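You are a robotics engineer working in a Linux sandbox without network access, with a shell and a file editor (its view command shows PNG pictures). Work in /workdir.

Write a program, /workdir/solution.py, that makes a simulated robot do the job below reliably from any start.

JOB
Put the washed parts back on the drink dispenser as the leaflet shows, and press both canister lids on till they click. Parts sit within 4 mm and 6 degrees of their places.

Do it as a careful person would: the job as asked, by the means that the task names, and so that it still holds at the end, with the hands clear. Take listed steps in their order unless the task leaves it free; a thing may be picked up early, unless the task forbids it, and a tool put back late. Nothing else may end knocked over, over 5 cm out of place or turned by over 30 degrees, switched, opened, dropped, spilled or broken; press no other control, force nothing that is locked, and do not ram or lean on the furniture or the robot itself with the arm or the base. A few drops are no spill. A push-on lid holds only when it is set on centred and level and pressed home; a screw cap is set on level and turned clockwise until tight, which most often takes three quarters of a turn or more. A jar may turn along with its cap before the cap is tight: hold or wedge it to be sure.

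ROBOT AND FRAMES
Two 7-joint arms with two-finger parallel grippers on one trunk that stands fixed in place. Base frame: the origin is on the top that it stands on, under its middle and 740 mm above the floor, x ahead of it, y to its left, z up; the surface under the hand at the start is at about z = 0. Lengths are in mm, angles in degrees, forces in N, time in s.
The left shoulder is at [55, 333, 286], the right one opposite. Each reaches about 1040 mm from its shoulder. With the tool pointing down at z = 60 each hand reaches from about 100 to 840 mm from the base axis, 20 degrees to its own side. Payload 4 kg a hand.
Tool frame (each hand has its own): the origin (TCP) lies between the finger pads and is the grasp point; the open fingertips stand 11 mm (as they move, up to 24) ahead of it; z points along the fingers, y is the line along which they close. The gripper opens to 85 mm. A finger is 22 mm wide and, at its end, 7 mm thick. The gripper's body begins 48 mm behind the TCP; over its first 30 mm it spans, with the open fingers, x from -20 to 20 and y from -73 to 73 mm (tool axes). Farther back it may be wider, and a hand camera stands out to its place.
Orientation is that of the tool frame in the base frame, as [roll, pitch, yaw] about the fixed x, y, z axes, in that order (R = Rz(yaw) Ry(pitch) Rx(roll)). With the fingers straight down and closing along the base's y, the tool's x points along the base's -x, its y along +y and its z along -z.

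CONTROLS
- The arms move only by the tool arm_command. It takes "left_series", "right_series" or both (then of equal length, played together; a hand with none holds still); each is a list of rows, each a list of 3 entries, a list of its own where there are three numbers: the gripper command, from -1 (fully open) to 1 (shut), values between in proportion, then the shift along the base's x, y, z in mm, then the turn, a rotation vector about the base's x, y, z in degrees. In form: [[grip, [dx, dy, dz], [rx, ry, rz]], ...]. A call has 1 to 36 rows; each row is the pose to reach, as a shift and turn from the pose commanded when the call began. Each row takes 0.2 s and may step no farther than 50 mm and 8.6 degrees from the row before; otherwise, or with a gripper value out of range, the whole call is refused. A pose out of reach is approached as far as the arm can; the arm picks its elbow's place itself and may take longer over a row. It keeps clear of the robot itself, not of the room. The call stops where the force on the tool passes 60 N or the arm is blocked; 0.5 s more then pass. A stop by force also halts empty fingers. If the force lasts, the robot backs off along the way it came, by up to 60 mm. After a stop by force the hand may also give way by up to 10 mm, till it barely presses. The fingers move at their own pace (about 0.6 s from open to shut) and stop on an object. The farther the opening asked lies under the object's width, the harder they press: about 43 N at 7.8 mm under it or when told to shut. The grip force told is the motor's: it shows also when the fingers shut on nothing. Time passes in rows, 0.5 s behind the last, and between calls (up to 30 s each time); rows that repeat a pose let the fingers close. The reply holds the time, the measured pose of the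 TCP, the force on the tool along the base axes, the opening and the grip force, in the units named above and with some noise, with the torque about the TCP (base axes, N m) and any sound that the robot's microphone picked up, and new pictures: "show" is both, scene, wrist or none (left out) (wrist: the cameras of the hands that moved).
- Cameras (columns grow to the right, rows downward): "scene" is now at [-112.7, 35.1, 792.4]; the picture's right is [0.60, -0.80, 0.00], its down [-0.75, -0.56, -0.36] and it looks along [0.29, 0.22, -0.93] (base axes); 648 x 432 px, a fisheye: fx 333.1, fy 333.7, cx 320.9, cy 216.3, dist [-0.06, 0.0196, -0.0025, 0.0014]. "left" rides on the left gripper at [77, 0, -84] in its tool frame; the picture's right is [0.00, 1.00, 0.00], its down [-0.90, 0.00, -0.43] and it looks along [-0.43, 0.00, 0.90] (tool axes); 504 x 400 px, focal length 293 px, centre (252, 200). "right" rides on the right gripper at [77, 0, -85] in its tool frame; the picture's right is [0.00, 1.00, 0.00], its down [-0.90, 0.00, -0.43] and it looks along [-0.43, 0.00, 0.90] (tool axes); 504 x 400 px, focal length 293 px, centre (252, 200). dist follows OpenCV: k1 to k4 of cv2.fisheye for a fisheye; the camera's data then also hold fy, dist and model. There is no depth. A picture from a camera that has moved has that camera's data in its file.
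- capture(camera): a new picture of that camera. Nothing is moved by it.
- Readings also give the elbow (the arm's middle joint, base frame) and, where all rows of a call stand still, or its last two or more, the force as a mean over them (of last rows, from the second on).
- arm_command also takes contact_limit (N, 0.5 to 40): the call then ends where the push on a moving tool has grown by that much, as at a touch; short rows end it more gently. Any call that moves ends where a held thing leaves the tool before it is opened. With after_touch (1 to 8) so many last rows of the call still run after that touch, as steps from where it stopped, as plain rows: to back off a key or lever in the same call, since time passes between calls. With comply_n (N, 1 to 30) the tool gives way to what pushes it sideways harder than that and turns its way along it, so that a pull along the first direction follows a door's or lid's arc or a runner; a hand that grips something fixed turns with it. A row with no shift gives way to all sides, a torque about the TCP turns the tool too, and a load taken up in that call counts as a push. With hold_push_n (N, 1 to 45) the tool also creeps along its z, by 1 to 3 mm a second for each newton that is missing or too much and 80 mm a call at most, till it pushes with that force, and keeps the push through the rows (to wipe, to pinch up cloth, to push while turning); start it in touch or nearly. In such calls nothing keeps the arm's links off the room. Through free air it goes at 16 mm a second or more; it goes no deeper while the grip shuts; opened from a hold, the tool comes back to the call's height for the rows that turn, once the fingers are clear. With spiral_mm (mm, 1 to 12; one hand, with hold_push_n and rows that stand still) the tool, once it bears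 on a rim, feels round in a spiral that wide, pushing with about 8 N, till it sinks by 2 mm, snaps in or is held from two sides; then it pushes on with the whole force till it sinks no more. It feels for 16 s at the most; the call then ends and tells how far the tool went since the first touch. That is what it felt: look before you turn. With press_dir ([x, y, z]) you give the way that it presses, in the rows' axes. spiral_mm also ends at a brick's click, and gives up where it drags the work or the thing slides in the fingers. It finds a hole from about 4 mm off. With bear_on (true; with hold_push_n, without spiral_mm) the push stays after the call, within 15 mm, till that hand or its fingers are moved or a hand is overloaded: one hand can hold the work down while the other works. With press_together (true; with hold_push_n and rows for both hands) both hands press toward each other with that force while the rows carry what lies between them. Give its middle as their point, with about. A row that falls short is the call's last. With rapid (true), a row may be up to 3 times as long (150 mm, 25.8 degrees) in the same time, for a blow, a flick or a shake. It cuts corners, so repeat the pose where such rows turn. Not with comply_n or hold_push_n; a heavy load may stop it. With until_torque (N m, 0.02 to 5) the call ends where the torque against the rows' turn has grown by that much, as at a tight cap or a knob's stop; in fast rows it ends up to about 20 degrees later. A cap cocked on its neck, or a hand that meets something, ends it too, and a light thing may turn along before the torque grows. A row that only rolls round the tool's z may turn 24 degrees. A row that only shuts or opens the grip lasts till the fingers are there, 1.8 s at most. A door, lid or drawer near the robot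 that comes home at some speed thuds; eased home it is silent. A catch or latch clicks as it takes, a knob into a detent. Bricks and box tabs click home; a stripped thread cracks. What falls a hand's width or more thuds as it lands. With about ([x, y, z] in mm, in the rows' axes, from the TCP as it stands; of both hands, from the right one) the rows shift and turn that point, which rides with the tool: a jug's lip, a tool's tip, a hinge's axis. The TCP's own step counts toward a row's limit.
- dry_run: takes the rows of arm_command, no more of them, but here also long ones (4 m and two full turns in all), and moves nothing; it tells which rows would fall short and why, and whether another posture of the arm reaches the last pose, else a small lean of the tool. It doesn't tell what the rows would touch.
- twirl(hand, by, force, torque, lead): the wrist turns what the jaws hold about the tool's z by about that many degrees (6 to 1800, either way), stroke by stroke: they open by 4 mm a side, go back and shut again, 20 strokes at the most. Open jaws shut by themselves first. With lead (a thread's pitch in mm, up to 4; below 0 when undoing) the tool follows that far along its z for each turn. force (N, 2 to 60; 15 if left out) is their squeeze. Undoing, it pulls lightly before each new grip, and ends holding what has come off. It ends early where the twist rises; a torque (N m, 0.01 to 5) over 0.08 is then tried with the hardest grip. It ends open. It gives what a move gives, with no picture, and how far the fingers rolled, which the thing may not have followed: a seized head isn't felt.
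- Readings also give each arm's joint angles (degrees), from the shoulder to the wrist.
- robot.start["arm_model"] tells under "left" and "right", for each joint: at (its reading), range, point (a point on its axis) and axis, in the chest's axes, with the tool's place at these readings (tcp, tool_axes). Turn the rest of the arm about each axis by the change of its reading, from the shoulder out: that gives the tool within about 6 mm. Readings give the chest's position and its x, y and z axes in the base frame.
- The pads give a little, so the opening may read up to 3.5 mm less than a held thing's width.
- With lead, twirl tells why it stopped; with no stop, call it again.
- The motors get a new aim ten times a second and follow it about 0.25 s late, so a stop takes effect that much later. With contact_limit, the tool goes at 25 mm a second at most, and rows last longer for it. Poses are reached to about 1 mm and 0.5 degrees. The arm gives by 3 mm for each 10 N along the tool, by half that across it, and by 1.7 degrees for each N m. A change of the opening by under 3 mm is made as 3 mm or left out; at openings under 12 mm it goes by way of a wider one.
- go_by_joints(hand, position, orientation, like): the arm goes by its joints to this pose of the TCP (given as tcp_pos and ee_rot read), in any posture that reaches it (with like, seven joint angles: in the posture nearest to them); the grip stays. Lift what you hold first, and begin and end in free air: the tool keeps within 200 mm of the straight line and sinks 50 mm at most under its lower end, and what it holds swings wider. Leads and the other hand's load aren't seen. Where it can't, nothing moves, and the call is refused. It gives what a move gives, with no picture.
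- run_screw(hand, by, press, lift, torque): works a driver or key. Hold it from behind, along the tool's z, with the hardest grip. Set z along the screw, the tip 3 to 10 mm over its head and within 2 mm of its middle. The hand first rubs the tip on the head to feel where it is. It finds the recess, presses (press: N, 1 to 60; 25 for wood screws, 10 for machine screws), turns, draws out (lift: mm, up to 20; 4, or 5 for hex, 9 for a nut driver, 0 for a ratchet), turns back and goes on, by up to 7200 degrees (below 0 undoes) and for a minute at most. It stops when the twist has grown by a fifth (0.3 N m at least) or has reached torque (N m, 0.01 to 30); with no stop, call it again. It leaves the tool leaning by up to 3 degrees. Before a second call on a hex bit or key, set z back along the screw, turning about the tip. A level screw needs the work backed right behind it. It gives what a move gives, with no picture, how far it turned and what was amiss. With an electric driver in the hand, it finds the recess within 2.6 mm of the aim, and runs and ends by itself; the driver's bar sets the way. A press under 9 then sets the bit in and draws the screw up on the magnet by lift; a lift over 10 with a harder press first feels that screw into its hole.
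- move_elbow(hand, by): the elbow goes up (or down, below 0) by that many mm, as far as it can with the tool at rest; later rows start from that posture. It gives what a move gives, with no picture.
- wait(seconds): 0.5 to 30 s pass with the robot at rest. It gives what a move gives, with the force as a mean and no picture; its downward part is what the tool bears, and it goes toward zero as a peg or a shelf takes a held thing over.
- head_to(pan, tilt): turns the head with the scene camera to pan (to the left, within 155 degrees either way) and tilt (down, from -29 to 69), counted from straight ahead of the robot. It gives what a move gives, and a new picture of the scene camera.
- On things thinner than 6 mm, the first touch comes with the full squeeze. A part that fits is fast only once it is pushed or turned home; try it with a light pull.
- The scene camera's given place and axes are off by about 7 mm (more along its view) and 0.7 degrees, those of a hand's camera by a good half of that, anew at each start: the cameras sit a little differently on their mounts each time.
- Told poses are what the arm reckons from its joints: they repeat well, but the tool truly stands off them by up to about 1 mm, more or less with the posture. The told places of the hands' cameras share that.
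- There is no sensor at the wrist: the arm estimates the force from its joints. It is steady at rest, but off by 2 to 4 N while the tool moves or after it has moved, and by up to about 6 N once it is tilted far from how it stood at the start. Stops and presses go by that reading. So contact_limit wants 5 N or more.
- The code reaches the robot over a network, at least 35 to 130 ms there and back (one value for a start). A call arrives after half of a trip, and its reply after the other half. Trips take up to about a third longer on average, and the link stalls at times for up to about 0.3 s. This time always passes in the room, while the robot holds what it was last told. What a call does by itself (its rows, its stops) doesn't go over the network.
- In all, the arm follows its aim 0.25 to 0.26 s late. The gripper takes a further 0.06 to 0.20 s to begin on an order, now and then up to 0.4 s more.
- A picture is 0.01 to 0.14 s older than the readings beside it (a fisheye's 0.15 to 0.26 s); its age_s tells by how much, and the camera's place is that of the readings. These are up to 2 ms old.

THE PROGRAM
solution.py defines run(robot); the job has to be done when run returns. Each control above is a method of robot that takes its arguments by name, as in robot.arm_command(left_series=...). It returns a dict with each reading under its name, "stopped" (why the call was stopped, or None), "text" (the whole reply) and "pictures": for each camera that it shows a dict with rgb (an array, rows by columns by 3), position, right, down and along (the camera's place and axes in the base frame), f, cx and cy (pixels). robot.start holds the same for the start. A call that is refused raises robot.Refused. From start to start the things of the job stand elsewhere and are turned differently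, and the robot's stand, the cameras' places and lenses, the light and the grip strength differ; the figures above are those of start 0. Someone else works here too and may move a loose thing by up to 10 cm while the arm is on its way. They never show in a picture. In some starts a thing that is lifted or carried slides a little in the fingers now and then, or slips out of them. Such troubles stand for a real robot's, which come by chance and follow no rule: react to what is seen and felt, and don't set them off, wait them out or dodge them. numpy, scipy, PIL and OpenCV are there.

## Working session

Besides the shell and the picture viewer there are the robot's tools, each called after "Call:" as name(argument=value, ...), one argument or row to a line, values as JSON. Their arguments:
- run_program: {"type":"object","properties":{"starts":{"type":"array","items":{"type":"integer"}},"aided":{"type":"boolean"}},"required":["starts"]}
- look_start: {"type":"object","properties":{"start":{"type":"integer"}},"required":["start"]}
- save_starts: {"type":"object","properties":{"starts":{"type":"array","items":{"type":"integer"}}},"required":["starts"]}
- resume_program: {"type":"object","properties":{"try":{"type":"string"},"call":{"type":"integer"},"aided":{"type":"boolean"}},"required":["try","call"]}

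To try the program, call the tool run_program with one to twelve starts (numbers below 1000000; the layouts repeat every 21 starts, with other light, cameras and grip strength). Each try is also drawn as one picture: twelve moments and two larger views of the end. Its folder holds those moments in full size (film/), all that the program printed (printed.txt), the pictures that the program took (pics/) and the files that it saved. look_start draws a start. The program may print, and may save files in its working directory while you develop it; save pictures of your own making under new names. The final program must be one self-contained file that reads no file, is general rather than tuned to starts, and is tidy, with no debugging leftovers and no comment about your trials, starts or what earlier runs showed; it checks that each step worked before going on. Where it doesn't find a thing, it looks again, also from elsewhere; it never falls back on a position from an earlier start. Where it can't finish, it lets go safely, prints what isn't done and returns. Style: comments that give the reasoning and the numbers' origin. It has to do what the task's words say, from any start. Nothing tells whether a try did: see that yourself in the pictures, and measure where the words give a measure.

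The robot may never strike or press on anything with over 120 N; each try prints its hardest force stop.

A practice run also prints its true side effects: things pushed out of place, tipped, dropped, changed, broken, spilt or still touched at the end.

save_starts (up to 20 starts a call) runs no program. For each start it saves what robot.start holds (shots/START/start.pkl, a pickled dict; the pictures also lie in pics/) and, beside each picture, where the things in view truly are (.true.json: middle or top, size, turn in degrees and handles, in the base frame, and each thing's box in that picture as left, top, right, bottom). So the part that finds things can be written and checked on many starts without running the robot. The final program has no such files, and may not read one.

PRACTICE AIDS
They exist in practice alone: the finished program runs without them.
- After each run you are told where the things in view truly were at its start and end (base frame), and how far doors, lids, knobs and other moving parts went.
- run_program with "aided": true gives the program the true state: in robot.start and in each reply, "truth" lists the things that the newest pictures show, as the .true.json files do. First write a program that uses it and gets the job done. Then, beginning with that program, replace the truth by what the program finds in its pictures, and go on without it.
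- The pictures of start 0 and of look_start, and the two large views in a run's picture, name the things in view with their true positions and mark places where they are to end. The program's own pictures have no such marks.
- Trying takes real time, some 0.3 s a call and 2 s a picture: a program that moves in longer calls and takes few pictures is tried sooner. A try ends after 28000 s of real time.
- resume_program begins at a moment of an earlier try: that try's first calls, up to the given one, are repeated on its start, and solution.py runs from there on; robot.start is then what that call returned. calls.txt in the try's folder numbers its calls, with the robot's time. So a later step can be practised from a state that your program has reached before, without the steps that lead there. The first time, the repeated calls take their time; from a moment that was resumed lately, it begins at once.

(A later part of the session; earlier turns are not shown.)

Call:
run_program(
  starts=[121,122,123,124,125,126,127,128,129,130,131,132],
)

```text
start 121: the program ran to its end; ended at 726 s after 369 calls; force stops 0; side effects: none; picture: runs/042_start121/film.png
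truly, at the start (base frame, mm): drip pan middle [220.0, 222.0, 12.0], turned -11.0 degrees; cup grid middle [271.0, 376.0, 11.0], turned 5.0 degrees; bowl bridge middle [296.0, 490.0, 13.0], turned 3.0 degrees; mixing funnel middle [88.0, 761.0, 23.0], turned 148.0 degrees; steam hood middle [409.0, 1078.0, 10.0], turned -10.0 degrees; cocoa canister middle [479.0, 890.0, 45.0], turned -106.0 degrees; powder rotor middle [166.0, 931.0, 37.0], turned 37.0 degrees; mixing funnel middle [605.0, 888.0, 23.0], turned 27.0 degrees; steam hood middle [317.0, 1081.0, 10.0], turned 6.0 degrees; malt canister middle [306.0, 884.0, 45.0], turned -91.0 degrees; canister lid middle [456.0, 184.0, 10.0], turned 146.0 degrees; canister lid middle [151.0, 61.0, 10.0], turned 24.0 degrees; tiffin lid middle [365.0, 2.0, 10.0], turned -90.0 degrees; medium tiffin tin middle [263.0, -95.0, 24.0], turned -90.0 degrees; tiffin handle middle [358.0, -165.0, 21.0], turned -90.0 degrees; deep tiffin tin middle [263.0, -232.0, 28.0], turned -90.0 degrees
truly, at the end (base frame, mm): drip pan middle [269.0, 651.0, 24.0], turned 90.0 degrees; cup grid middle [269.0, 651.0, 38.0], turned 90.0 degrees; bowl bridge middle [287.0, 650.0, 138.0], turned -90.0 degrees; mixing funnel middle [287.0, 696.0, 136.0], turned 148.0 degrees; steam hood middle [287.0, 696.0, 161.0], turned -10.0 degrees; cocoa canister middle [348.0, 696.0, 210.0], turned -90.0 degrees; steam hood middle [287.0, 606.0, 161.0], turned -97.0 degrees; malt canister middle [348.0, 606.0, 210.0], turned -90.0 degrees; canister lid middle [375.0, 696.0, 258.0], turned -90.0 degrees; canister lid middle [375.0, 606.0, 258.0], turned -90.0 degrees; leaflet middle [659.0, 450.0, 133.0], turned -81.0 degrees; drink dispenser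 middle [320.0, 650.0, 87.0], turned -90.0 degrees; medium tiffin tin middle [263.0, -95.0, 24.0], turned -90.0 degrees; tiffin handle middle [358.0, -165.0, 21.0], turned -90.0 degrees; tiffin lid middle [365.0, 2.0, 10.0], turned -90.0 degrees; deep tiffin tin middle [263.0, -232.0, 28.0], turned -90.0 degrees
the steam hood is not where it was
the steam hood is not where it was
All parts are in place.

start 122: the program ran to its end; ended at 671 s after 359 calls; force stops 0; side effects: none; picture: runs/042_start122/film.png
truly, at the start (base frame, mm): drip pan middle [248.0, -50.0, 12.0], turned 0.0 degrees; cup grid middle [262.0, 79.0, 11.0], turned 0.0 degrees; bowl bridge middle [335.0, 180.0, 13.0], turned 0.0 degrees; mixing funnel middle [298.0, 776.0, 23.0], turned -58.0 degrees; steam hood middle [470.0, 527.0, 10.0], turned -158.0 degrees; cocoa canister middle [195.0, 510.0, 45.0], turned 84.0 degrees; powder rotor middle [421.0, 865.0, 37.0], turned 179.0 degrees; mixing funnel middle [60.0, 867.0, 23.0], turned -33.0 degrees; steam hood middle [75.0, 580.0, 10.0], turned 84.0 degrees; malt canister middle [251.0, 628.0, 45.0], turned -95.0 degrees; powder rotor middle [399.0, 729.0, 37.0], turned 172.0 degrees; canister lid middle [273.0, -179.0, 10.0], turned -2.0 degrees; canister lid middle [67.0, -106.0, 10.0], turned 8.0 degrees; leaflet middle [599.0, 88.0, 133.0], turned -79.0 degrees; drink dispenser middle [270.0, 350.0, 87.0], turned -90.0 degrees
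truly, at the end (base frame, mm): drip pan middle [219.0, 351.0, 24.0], turned 90.0 degrees; cup grid middle [220.0, 351.0, 38.0], turned 90.0 degrees; bowl bridge middle [237.0, 350.0, 138.0], turned 90.0 degrees; mixing funnel middle [237.0, 396.0, 136.0], turned -89.0 degrees; steam hood middle [238.0, 306.0, 161.0], turned -173.0 degrees; cocoa canister middle [299.0, 395.0, 210.0], turned -90.0 degrees; mixing funnel middle [238.0, 306.0, 136.0], turned 177.0 degrees; steam hood middle [238.0, 396.0, 161.0], turned 24.0 degrees; malt canister middle [299.0, 306.0, 210.0], turned -90.0 degrees; canister lid middle [326.0, 395.0, 258.0], turned -89.0 degrees; canister lid middle [326.0, 305.0, 258.0], turned 90.0 degrees; drink dispenser middle [270.0, 350.0, 87.0], turned -90.0 degrees; leaflet middle [599.0, 88.0, 133.0], turned -79.0 degrees
the dispenser does not stand quite where it seemed to
the malt canister is not where it was
the malt canister is not where it was
the malt canister is not where it was
All parts are in place.

start 123: the program ran to its end; ended at 701 s after 395 calls; force stops 0; side effects: none; picture: runs/042_start123/film.png
truly, at the start (base frame, mm): drip pan middle [405.0, -138.0, 12.0], turned -73.0 degrees; cup grid middle [411.0, 49.0, 11.0], turned 178.0 degrees; bowl bridge middle [364.0, 144.0, 13.0], turned -178.0 degrees; mixing funnel middle [234.0, 804.0, 23.0], turned 18.0 degrees; steam hood middle [64.0, 566.0, 10.0], turned -141.0 degrees; cocoa canister middle [298.0, 516.0, 45.0], turned -121.0 degrees; powder rotor middle [590.0, 455.0, 37.0], turned 142.0 degrees; steam hood middle [366.0, 629.0, 10.0], turned 60.0 degrees; malt canister middle [498.0, 668.0, 45.0], turned -144.0 degrees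; powder rotor middle [507.0, 489.0, 37.0], turned 169.0 degrees; canister lid middle [218.0, 44.0, 10.0], turned 160.0 degrees; canister lid middle [214.0, -258.0, 10.0], turned -17.0 degrees; leaflet middle [615.0, -15.0, 133.0], turned -91.0 degrees; drink dispenser middle [320.0, 300.0, 87.0], turned -90.0 degrees
truly, at the end (base frame, mm): drip pan middle [269.0, 299.0, 24.0], turned -89.0 degrees; cup grid middle [270.0, 300.0, 38.0], turned -89.0 degrees; bowl bridge middle [287.0, 300.0, 138.0], turned -90.0 degrees; mixing funnel middle [287.0, 344.0, 136.0], turned -26.0 degrees; steam hood middle [288.0, 255.0, 161.0], turned 128.0 degrees; cocoa canister middle [349.0, 346.0, 210.0], turned -90.0 degrees; mixing funnel middle [288.0, 255.0, 136.0], turned 121.0 degrees; steam hood middle [287.0, 344.0, 161.0], turned 30.0 degrees; malt canister middle [350.0, 255.0, 210.0], turned -90.0 degrees; canister lid middle [376.0, 346.0, 258.0], turned -90.0 degrees; canister lid middle [376.0, 255.0, 258.0], turned 90.0 degrees; drink dispenser middle [320.0, 300.0, 87.0], turned -90.0 degrees; leaflet middle [615.0, -15.0, 133.0], turned -91.0 degrees
the powder rotor could not be set down
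the canister lid slipped out
All parts are in place.

start 124: the program ran to its end; ended at 636 s after 347 calls; force stops 0; side effects: none; picture: runs/042_start124/film.png
truly, at the start (base frame, mm): drip pan middle [188.0, 184.0, 12.0], turned 15.0 degrees; cup grid middle [262.0, 339.0, 11.0], turned 1.0 degrees; bowl bridge middle [112.0, 511.0, 13.0], turned 88.0 degrees; mixing funnel middle [527.0, 695.0, 23.0], turned 78.0 degrees; steam hood middle [241.0, 935.0, 10.0], turned -79.0 degrees; cocoa canister middle [533.0, 842.0, 45.0], turned 121.0 degrees; powder rotor middle [316.0, 1010.0, 37.0], turned 79.0 degrees; steam hood middle [106.0, 953.0, 10.0], turned -128.0 degrees; malt canister middle [278.0, 828.0, 45.0], turned 87.0 degrees; powder rotor middle [216.0, 738.0, 37.0], turned -92.0 degrees; canister lid middle [468.0, 271.0, 10.0], turned -102.0 degrees; canister lid middle [237.0, 2.0, 10.0], turned 124.0 degrees; tiffin lid middle [365.0, -98.0, 10.0], turned -90.0 degrees; medium tiffin tin middle [263.0, -195.0, 24.0], turned -90.0 degrees; tiffin handle middle [358.0, -265.0, 21.0], turned -90.0 degrees; drink dispenser middle [320.0, 550.0, 87.0], turned -90.0 degrees
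truly, at the end (base frame, mm): drip pan middle [269.0, 552.0, 24.0], turned 90.0 degrees; cup grid middle [271.0, 552.0, 38.0], turned 90.0 degrees; bowl bridge middle [287.0, 550.0, 138.0], turned 90.0 degrees; mixing funnel middle [288.0, 596.0, 136.0], turned 92.0 degrees; steam hood middle [289.0, 506.0, 161.0], turned -109.0 degrees; cocoa canister middle [349.0, 595.0, 210.0], turned -90.0 degrees; mixing funnel middle [289.0, 506.0, 136.0], turned 72.0 degrees; steam hood middle [289.0, 596.0, 161.0], turned -157.0 degrees; malt canister middle [349.0, 506.0, 210.0], turned -90.0 degrees; canister lid middle [376.0, 506.0, 258.0], turned 90.0 degrees; canister lid middle [376.0, 595.0, 258.0], turned -90.0 degrees; drink dispenser middle [320.0, 550.0, 87.0], turned -90.0 degrees; leaflet middle [686.0, 244.0, 133.0], turned -91.0 degrees
All parts are in place.

start 125: the program ran to its end; ended at 614 s after 331 calls; force stops 0; side effects: none; picture: runs/042_start125/film.png
truly, at the start (base frame, mm): drip pan middle [209.0, -88.0, 12.0], turned -5.0 degrees; cup grid middle [150.0, 38.0, 11.0], turned 0.0 degrees; bowl bridge middle [258.0, 141.0, 13.0], turned 1.0 degrees; mixing funnel middle [19.0, 595.0, 23.0], turned 150.0 degrees; steam hood middle [446.0, 745.0, 10.0], turned 108.0 degrees; cocoa canister middle [87.0, 474.0, 45.0], turned 96.0 degrees; powder rotor middle [478.0, 397.0, 37.0], turned -34.0 degrees; mixing funnel middle [283.0, 734.0, 23.0], turned 148.0 degrees; steam hood middle [311.0, 848.0, 10.0], turned 140.0 degrees; malt canister middle [302.0, 516.0, 45.0], turned -42.0 degrees; powder rotor middle [175.0, 639.0, 37.0], turned 2.0 degrees; canister lid middle [386.0, -167.0, 10.0], turned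 4.0 degrees; canister lid middle [19.0, -199.0, 10.0], turned 84.0 degrees; leaflet middle [564.0, 65.0, 133.0], turned -92.0 degrees; drink dispenser middle [270.0, 300.0, 87.0], turned -90.0 degrees
truly, at the end (base frame, mm): drip pan middle [219.0, 299.0, 24.0], turned -90.0 degrees; cup grid middle [219.0, 299.0, 38.0], turned 90.0 degrees; bowl bridge middle [236.0, 300.0, 138.0], turned 90.0 degrees; mixing funnel middle [238.0, 345.0, 136.0], turned 75.0 degrees; steam hood middle [239.0, 345.0, 161.0], turned 63.0 degrees; cocoa canister middle [299.0, 345.0, 210.0], turned -90.0 degrees; mixing funnel middle [237.0, 255.0, 136.0], turned 26.0 degrees; steam hood middle [238.0, 255.0, 161.0], turned 95.0 degrees; malt canister middle [299.0, 255.0, 210.0], turned -90.0 degrees; canister lid middle [326.0, 255.0, 258.0], turned 90.0 degrees; canister lid middle [326.0, 345.0, 258.0], turned 90.0 degrees; leaflet middle [564.0, 65.0, 133.0], turned -92.0 degrees; drink dispenser middle [270.0, 300.0, 87.0], turned -90.0 degrees; tiffin carrier middle [213.0, -750.0, 83.0], turned -90.0 degrees; leaflet middle [562.0, -750.0, 133.0], turned -90.0 degrees
All parts are in place.

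start 126: the program ran to its end; ended at 676 s after 363 calls; force stops 0; side effects: none; picture: runs/042_start126/film.png
truly, at the start (base frame, mm): drip pan middle [199.0, -92.0, 12.0], turned 12.0 degrees; cup grid middle [376.0, -175.0, 11.0], turned -105.0 degrees; bowl bridge middle [435.0, 66.0, 13.0], turned 101.0 degrees; mixing funnel middle [475.0, 389.0, 23.0], turned -139.0 degrees; steam hood middle [229.0, 833.0, 10.0], turned -103.0 degrees; cocoa canister middle [366.0, 490.0, 45.0], turned 93.0 degrees; powder rotor middle [349.0, 664.0, 37.0], turned 2.0 degrees; mixing funnel middle [121.0, 616.0, 23.0], turned -30.0 degrees; steam hood middle [258.0, 656.0, 10.0], turned -124.0 degrees; powder rotor middle [407.0, 593.0, 37.0], turned 117.0 degrees; canister lid middle [165.0, 101.0, 10.0], turned -37.0 degrees; canister lid middle [189.0, -250.0, 10.0], turned 43.0 degrees; drink dispenser middle [270.0, 300.0, 87.0], turned -90.0 degrees; leaflet middle [625.0, 37.0, 133.0], turned -96.0 degrees
truly, at the end (base frame, mm): drip pan middle [219.0, 300.0, 24.0], turned -90.0 degrees; cup grid middle [220.0, 301.0, 38.0], turned 90.0 degrees; bowl bridge middle [237.0, 301.0, 138.0], turned 90.0 degrees; mixing funnel middle [238.0, 346.0, 136.0], turned 116.0 degrees; steam hood middle [239.0, 255.0, 161.0], turned -103.0 degrees; cocoa canister middle [299.0, 345.0, 210.0], turned -90.0 degrees; powder rotor middle [326.0, 256.0, 207.0], turned 1.0 degrees; mixing funnel middle [238.0, 255.0, 136.0], turned -166.0 degrees; steam hood middle [239.0, 347.0, 161.0], turned -154.0 degrees; malt canister middle [299.0, 256.0, 210.0], turned -90.0 degrees; canister lid middle [326.0, 256.0, 258.0], turned -90.0 degrees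; canister lid middle [326.0, 345.0, 258.0], turned 90.0 degrees; drink dispenser middle [270.0, 300.0, 87.0], turned -90.0 degrees; leaflet middle [625.0, 37.0, 133.0], turned -96.0 degrees
the mixing funnel is not where it was
the mixing funnel is not where it was
All parts are in place.

start 127: the program ran to its end; ended at 816 s after 416 calls; force stops 0; side effects: none; picture: runs/042_start127/film.png
truly, at the start (base frame, mm): drip pan middle [913.0, 9.0, 12.0], turned 90.0 degrees; cup grid middle [725.0, -53.0, 11.0], turned 80.0 degrees; bowl bridge middle [605.0, -88.0, 13.0], turned 92.0 degrees; mixing funnel middle [162.0, 182.0, 23.0], turned 87.0 degrees; steam hood middle [113.0, -173.0, 10.0], turned 179.0 degrees; cocoa canister middle [280.0, -77.0, 45.0], turned -4.0 degrees; powder rotor middle [127.0, -71.0, 37.0], turned -85.0 degrees; mixing funnel middle [364.0, 126.0, 23.0], turned 106.0 degrees; steam hood middle [219.0, -318.0, 10.0], turned 150.0 degrees; malt canister middle [187.0, 37.0, 45.0], turned -179.0 degrees; powder rotor middle [-108.0, -225.0, 37.0], turned -166.0 degrees; canister lid middle [658.0, -339.0, 10.0], turned -90.0 degrees; canister lid middle [804.0, -216.0, 10.0], turned 36.0 degrees; drink dispenser middle [450.0, -80.0, 87.0], turned 0.0 degrees
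truly, at the end (base frame, mm): drip pan middle [451.0, -130.0, 24.0], turned -180.0 degrees; cup grid middle [451.0, -128.0, 38.0], turned -180.0 degrees; bowl bridge middle [451.0, -113.0, 138.0], turned 0.0 degrees; mixing funnel middle [496.0, -112.0, 136.0], turned 42.0 degrees; steam hood middle [406.0, -114.0, 161.0], turned -136.0 degrees; cocoa canister middle [405.0, -50.0, 210.0], turned 0.0 degrees; powder rotor middle [404.0, -22.0, 207.0], turned -90.0 degrees; mixing funnel middle [407.0, -113.0, 136.0], turned 91.0 degrees; steam hood middle [496.0, -112.0, 161.0], turned -180.0 degrees; malt canister middle [494.0, -53.0, 210.0], turned 0.0 degrees; powder rotor middle [494.0, -27.0, 207.0], turned -93.0 degrees; canister lid middle [405.0, -23.0, 259.0], turned -179.0 degrees; canister lid middle [495.0, -25.0, 259.0], turned -1.0 degrees; leaflet middle [763.0, 263.0, 133.0], turned -10.0 degrees; drink dispenser middle [450.0, -80.0, 87.0], turned 0.0 degrees
the drip pan is not where it was
the cocoa canister is not where it was
the dispenser does not stand quite where it seemed to
the cocoa canister is not where it was
All parts are in place.

start 128: the program ran to its end; ended at 581 s after 294 calls; force stops 0; side effects: none; picture: runs/042_start128/film.png
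truly, at the start (base frame, mm): drip pan middle [203.0, -80.0, 12.0], turned -31.0 degrees; cup grid middle [190.0, 132.0, 11.0], turned 16.0 degrees; bowl bridge middle [452.0, 263.0, 13.0], turned -91.0 degrees; mixing funnel middle [406.0, 551.0, 23.0], turned -13.0 degrees; steam hood middle [-11.0, 677.0, 10.0], turned 98.0 degrees; cocoa canister middle [238.0, 522.0, 45.0], turned -81.0 degrees; powder rotor middle [495.0, 695.0, 37.0], turned 25.0 degrees; mixing funnel middle [185.0, 864.0, 23.0], turned 88.0 degrees; steam hood middle [-9.0, 412.0, 10.0], turned 83.0 degrees; malt canister middle [285.0, 641.0, 45.0], turned -103.0 degrees; powder rotor middle [360.0, 794.0, 37.0], turned 58.0 degrees; canister lid middle [456.0, 65.0, 10.0], turned 68.0 degrees; canister lid middle [371.0, -51.0, 10.0], turned 49.0 degrees; drink dispenser middle [270.0, 350.0, 87.0], turned -90.0 degrees; leaflet middle [644.0, 18.0, 133.0], turned -92.0 degrees
truly, at the end (base frame, mm): drip pan middle [218.0, 351.0, 24.0], turned 90.0 degrees; cup grid middle [219.0, 351.0, 38.0], turned 90.0 degrees; bowl bridge middle [237.0, 350.0, 138.0], turned -90.0 degrees; mixing funnel middle [237.0, 396.0, 136.0], turned -13.0 degrees; steam hood middle [238.0, 395.0, 161.0], turned 9.0 degrees; powder rotor middle [495.0, 695.0, 37.0], turned 25.0 degrees; mixing funnel middle [238.0, 305.0, 136.0], turned 4.0 degrees; steam hood middle [-34.0, 339.0, 10.0], turned 81.0 degrees; canister lid middle [456.0, 65.0, 10.0], turned 68.0 degrees; canister lid middle [371.0, -51.0, 10.0], turned 49.0 degrees; drink dispenser middle [270.0, 350.0, 87.0], turned -90.0 degrees
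the steam hood is not where it was
the steam hood is not where it was
the hand did not get down to the steam hood
the right arm was fell short
the right arm was fell short
the right arm was fell short
the right arm was fell short
the right arm was fell short
the right arm was fell short
the right arm was fell short
the right arm was fell short
the right arm was fell short
Not done: steam hood, cocoa canister, malt canister, powder rotor, powder rotor, canister lid, canister lid

start 129: the program ran to its end; ended at 563 s after 321 calls; force stops 0; side effects: none; picture: runs/042_start129/film.png
truly, at the start (base frame, mm): drip pan middle [303.0, 250.0, 12.0], turned 1.0 degrees; cup grid middle [330.0, 376.0, 11.0], turned -3.0 degrees; bowl bridge middle [302.0, 484.0, 13.0], turned 2.0 degrees; mixing funnel middle [275.0, 982.0, 23.0], turned 92.0 degrees; steam hood middle [177.0, 815.0, 10.0], turned 131.0 degrees; cocoa canister middle [302.0, 809.0, 45.0], turned -93.0 degrees; powder rotor middle [351.0, 984.0, 37.0], turned 125.0 degrees; mixing funnel middle [428.0, 1019.0, 23.0], turned -9.0 degrees; steam hood middle [91.0, 1029.0, 10.0], turned -79.0 degrees; malt canister middle [505.0, 888.0, 45.0], turned 56.0 degrees; powder rotor middle [156.0, 936.0, 37.0], turned 17.0 degrees; canister lid middle [486.0, 195.0, 10.0], turned -37.0 degrees; canister lid middle [111.0, 139.0, 10.0], turned -134.0 degrees; tiffin lid middle [365.0, 2.0, 10.0], turned -90.0 degrees; medium tiffin tin middle [263.0, -95.0, 24.0], turned -90.0 degrees; tiffin handle middle [358.0, -165.0, 21.0], turned -90.0 degrees
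truly, at the end (base frame, mm): drip pan middle [269.0, 651.0, 24.0], turned 90.0 degrees; cocoa canister middle [350.0, 696.0, 210.0], turned -90.0 degrees; malt canister middle [348.0, 605.0, 210.0], turned -91.0 degrees; canister lid middle [377.0, 696.0, 258.0], turned 90.0 degrees; canister lid middle [375.0, 605.0, 258.0], turned 89.0 degrees; drink dispenser middle [320.0, 650.0, 87.0], turned -90.0 degrees; tiffin lid middle [365.0, 2.0, 10.0], turned -90.0 degrees; leaflet middle [656.0, 398.0, 133.0], turned -92.0 degrees; tiffin handle middle [358.0, -165.0, 21.0], turned -90.0 degrees; medium tiffin tin middle [263.0, -95.0, 24.0], turned -90.0 degrees; deep tiffin tin middle [263.0, -232.0, 28.0], turned -90.0 degrees
the drip pan slipped out over its seat
All parts are in place.

start 130: the program ran to its end; ended at 866 s after 466 calls; force stops 0; side effects: none; picture: runs/042_start130/film.png
truly, at the start (base frame, mm): drip pan middle [250.0, 208.0, 12.0], turned 5.0 degrees; cup grid middle [298.0, 337.0, 11.0], turned -4.0 degrees; bowl bridge middle [259.0, 442.0, 13.0], turned -4.0 degrees; mixing funnel middle [317.0, 1074.0, 23.0], turned 105.0 degrees; steam hood middle [509.0, 914.0, 10.0], turned 147.0 degrees; cocoa canister middle [63.0, 835.0, 45.0], turned -156.0 degrees; powder rotor middle [234.0, 811.0, 37.0], turned -20.0 degrees; mixing funnel middle [267.0, 983.0, 23.0], turned -132.0 degrees; steam hood middle [485.0, 706.0, 10.0], turned 41.0 degrees; malt canister middle [37.0, 620.0, 45.0], turned 30.0 degrees; powder rotor middle [124.0, 1123.0, 37.0], turned 156.0 degrees; canister lid middle [234.0, 89.0, 10.0], turned -93.0 degrees; canister lid middle [183.0, -26.0, 10.0], turned -80.0 degrees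; drink dispenser middle [270.0, 600.0, 87.0], turned -90.0 degrees; leaflet middle [516.0, 374.0, 133.0], turned -91.0 degrees; tiffin lid middle [315.0, -48.0, 10.0], turned -90.0 degrees
truly, at the end (base frame, mm): drip pan middle [220.0, 600.0, 24.0], turned 90.0 degrees; cup grid middle [221.0, 601.0, 38.0], turned 90.0 degrees; bowl bridge middle [237.0, 600.0, 138.0], turned -90.0 degrees; mixing funnel middle [238.0, 555.0, 136.0], turned 172.0 degrees; steam hood middle [239.0, 555.0, 161.0], turned 132.0 degrees; cocoa canister middle [298.0, 645.0, 210.0], turned -90.0 degrees; mixing funnel middle [237.0, 646.0, 136.0], turned -132.0 degrees; steam hood middle [238.0, 646.0, 161.0], turned 71.0 degrees; malt canister middle [299.0, 555.0, 210.0], turned -90.0 degrees; canister lid middle [326.0, 554.0, 258.0], turned 90.0 degrees; canister lid middle [325.0, 645.0, 258.0], turned 89.0 degrees; leaflet middle [516.0, 374.0, 133.0], turned -91.0 degrees; drink dispenser middle [270.0, 600.0, 87.0], turned -90.0 degrees
the bowl bridge slipped out
the bowl bridge is not where it was
the bowl bridge is not where it was
the cocoa canister is not where it was
the malt canister is not where it was
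All parts are in place.

start 131: the program ran to its end; ended at 620 s after 358 calls; force stops 0; side effects: none; picture: runs/042_start131/film.png
truly, at the start (base frame, mm): drip pan middle [298.0, -50.0, 12.0], turned 0.0 degrees; cup grid middle [186.0, 75.0, 11.0], turned -9.0 degrees; bowl bridge middle [325.0, 190.0, 13.0], turned -1.0 degrees; mixing funnel middle [68.0, 753.0, 23.0], turned 140.0 degrees; steam hood middle [199.0, 733.0, 10.0], turned 98.0 degrees; cocoa canister middle [321.0, 522.0, 45.0], turned 91.0 degrees; powder rotor middle [395.0, 606.0, 37.0], turned -152.0 degrees; mixing funnel middle [510.0, 597.0, 23.0], turned -165.0 degrees; steam hood middle [292.0, 831.0, 10.0], turned -33.0 degrees; malt canister middle [233.0, 614.0, 45.0], turned -95.0 degrees; powder rotor middle [393.0, 711.0, 37.0], turned 171.0 degrees; canister lid middle [464.0, 63.0, 10.0], turned -125.0 degrees; canister lid middle [245.0, -184.0, 10.0], turned -132.0 degrees; drink dispenser middle [320.0, 350.0, 87.0], turned -90.0 degrees; leaflet middle [687.0, 69.0, 133.0], turned -96.0 degrees
truly, at the end (base frame, mm): drip pan middle [270.0, 352.0, 24.0], turned -90.0 degrees; cup grid middle [270.0, 353.0, 38.0], turned 90.0 degrees; bowl bridge middle [287.0, 350.0, 138.0], turned 90.0 degrees; mixing funnel middle [288.0, 305.0, 136.0], turned 65.0 degrees; steam hood middle [288.0, 395.0, 161.0], turned 128.0 degrees; cocoa canister middle [349.0, 395.0, 210.0], turned -90.0 degrees; mixing funnel middle [288.0, 395.0, 136.0], turned -166.0 degrees; steam hood middle [288.0, 304.0, 161.0], turned 177.0 degrees; malt canister middle [349.0, 306.0, 210.0], turned -90.0 degrees; canister lid middle [376.0, 306.0, 259.0],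 turned -90.0 degrees; canister lid middle [376.0, 395.0, 258.0], turned -90.0 degrees; drink dispenser middle [320.0, 350.0, 87.0], turned -90.0 degrees; leaflet middle [687.0, 69.0, 133.0], turned -96.0 degrees
All parts are in place.

start 132: the program ran to its end; ended at 578 s after 337 calls; force stops 0; side effects: none; picture: runs/042_start132/film.png
truly, at the start (base frame, mm): drip pan middle [182.0, -30.0, 12.0], turned 8.0 degrees; cup grid middle [141.0, 139.0, 11.0], turned -138.0 degrees; bowl bridge middle [439.0, 23.0, 13.0], turned -85.0 degrees; mixing funnel middle [546.0, 670.0, 23.0], turned -69.0 degrees; steam hood middle [292.0, 683.0, 10.0], turned -44.0 degrees; cocoa canister middle [381.0, 554.0, 45.0], turned -80.0 degrees; powder rotor middle [550.0, 852.0, 37.0], turned -128.0 degrees; mixing funnel middle [280.0, 867.0, 23.0], turned 123.0 degrees; steam hood middle [232.0, 554.0, 10.0], turned 161.0 degrees; malt canister middle [127.0, 802.0, 45.0], turned -96.0 degrees; powder rotor middle [437.0, 743.0, 37.0], turned 80.0 degrees; canister lid middle [366.0, -174.0, 10.0], turned 113.0 degrees; canister lid middle [78.0, -208.0, 10.0], turned 86.0 degrees; leaflet middle [649.0, 12.0, 133.0], turned -98.0 degrees
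truly, at the end (base frame, mm): drip pan middle [270.0, 351.0, 24.0], turned 90.0 degrees; cup grid middle [271.0, 351.0, 38.0], turned -90.0 degrees; bowl bridge middle [287.0, 349.0, 138.0], turned -90.0 degrees; mixing funnel middle [288.0, 395.0, 136.0], turned -71.0 degrees; steam hood middle [289.0, 395.0, 161.0], turned -149.0 degrees; cocoa canister middle [349.0, 395.0, 210.0], turned -90.0 degrees; mixing funnel middle [288.0, 304.0, 136.0], turned 78.0 degrees; steam hood middle [289.0, 304.0, 161.0], turned 122.0 degrees; malt canister middle [350.0, 305.0, 210.0], turned -90.0 degrees; canister lid middle [376.0, 395.0, 258.0], turned 90.0 degrees; canister lid middle [377.0, 305.0, 258.0], turned 89.0 degrees; drink dispenser middle [320.0, 350.0, 87.0], turned -90.0 degrees; leaflet middle [649.0, 12.0, 133.0], turned -98.0 degrees
All parts are in place.
```

View /workdir/runs/042_start128/film.png

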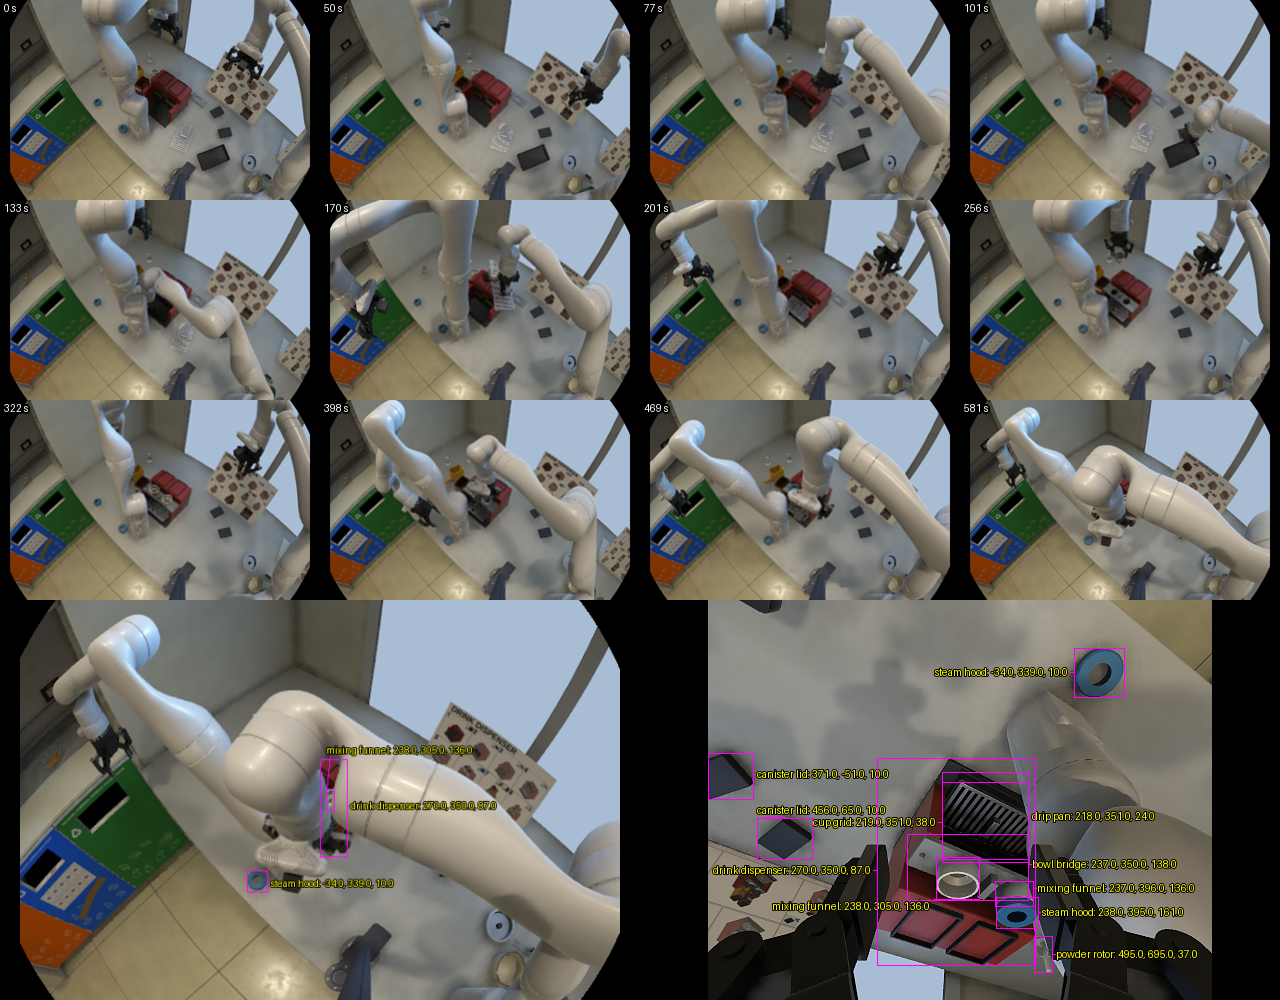

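```bash
cd /workdir; tail -110 runs/042_start128/calls.txt | cut -c1-220 | head -75
```

```text
175 361.4 s capture
176 366.1 s arm_command
177 366.2 s capture
178 368.4 s arm_command
179 371.2 s arm_command
180 374.1 s go_by_joints
181 376.8 s go_by_joints
182 378.7 s go_by_joints
183 380.7 s go_by_joints
184 380.7 s capture
185 383.3 s go_by_joints
186 385.4 s go_by_joints
187 387.8 s go_by_joints
188 390.6 s go_by_joints
189 392.1 s arm_command
190 392.2 s capture
191 393.0 s arm_command
192 395.8 s arm_command
193 398.2 s go_by_joints
194 398.2 s capture
195 402.2 s go_by_joints
196 404.6 s go_by_joints
197 407.1 s go_by_joints
198 409.8 s go_by_joints
199 411.5 s arm_command
200 411.6 s capture
201 412.7 s arm_command
202 413.5 s arm_command
203 414.8 s arm_command
204 417.4 s arm_command
205 422.3 s arm_command
206 424.2 s go_by_joints
207 426.0 s go_by_joints
208 428.3 s go_by_joints
209 430.3 s go_by_joints
210 430.3 s capture
211 433.7 s go_by_joints
212 436.0 s go_by_joints
213 438.1 s go_by_joints
214 440.2 s go_by_joints
215 442.4 s go_by_joints
216 445.3 s arm_command
217 446.0 s arm_command
218 449.4 s go_by_joints
219 451.1 s go_by_joints
220 452.8 s go_by_joints
221 452.9 s capture
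222 456.9 s go_by_joints
223 458.9 s go_by_joints
224 461.2 s go_by_joints
225 463.6 s arm_command
226 464.3 s arm_command
227 467.6 s go_by_joints
228 469.2 s go_by_joints
229 471.0 s go_by_joints
230 471.0 s capture
231 474.6 s go_by_joints
232 476.8 s go_by_joints
233 478.8 s go_by_joints
234 481.0 s go_by_joints
235 483.4 s arm_command
236 484.2 s arm_command
237 486.7 s go_by_joints
238 488.5 s go_by_joints
239 488.6 s capture
240 492.5 s go_by_joints
241 494.5 s go_by_joints
242 496.9 s go_by_joints
243 499.3 s arm_command
244 500.0 s arm_command
245 502.6 s go_by_joints
246 504.3 s go_by_joints
247 504.4 s capture
248 508.4 s go_by_joints
249 510.4 s go_by_joints
```

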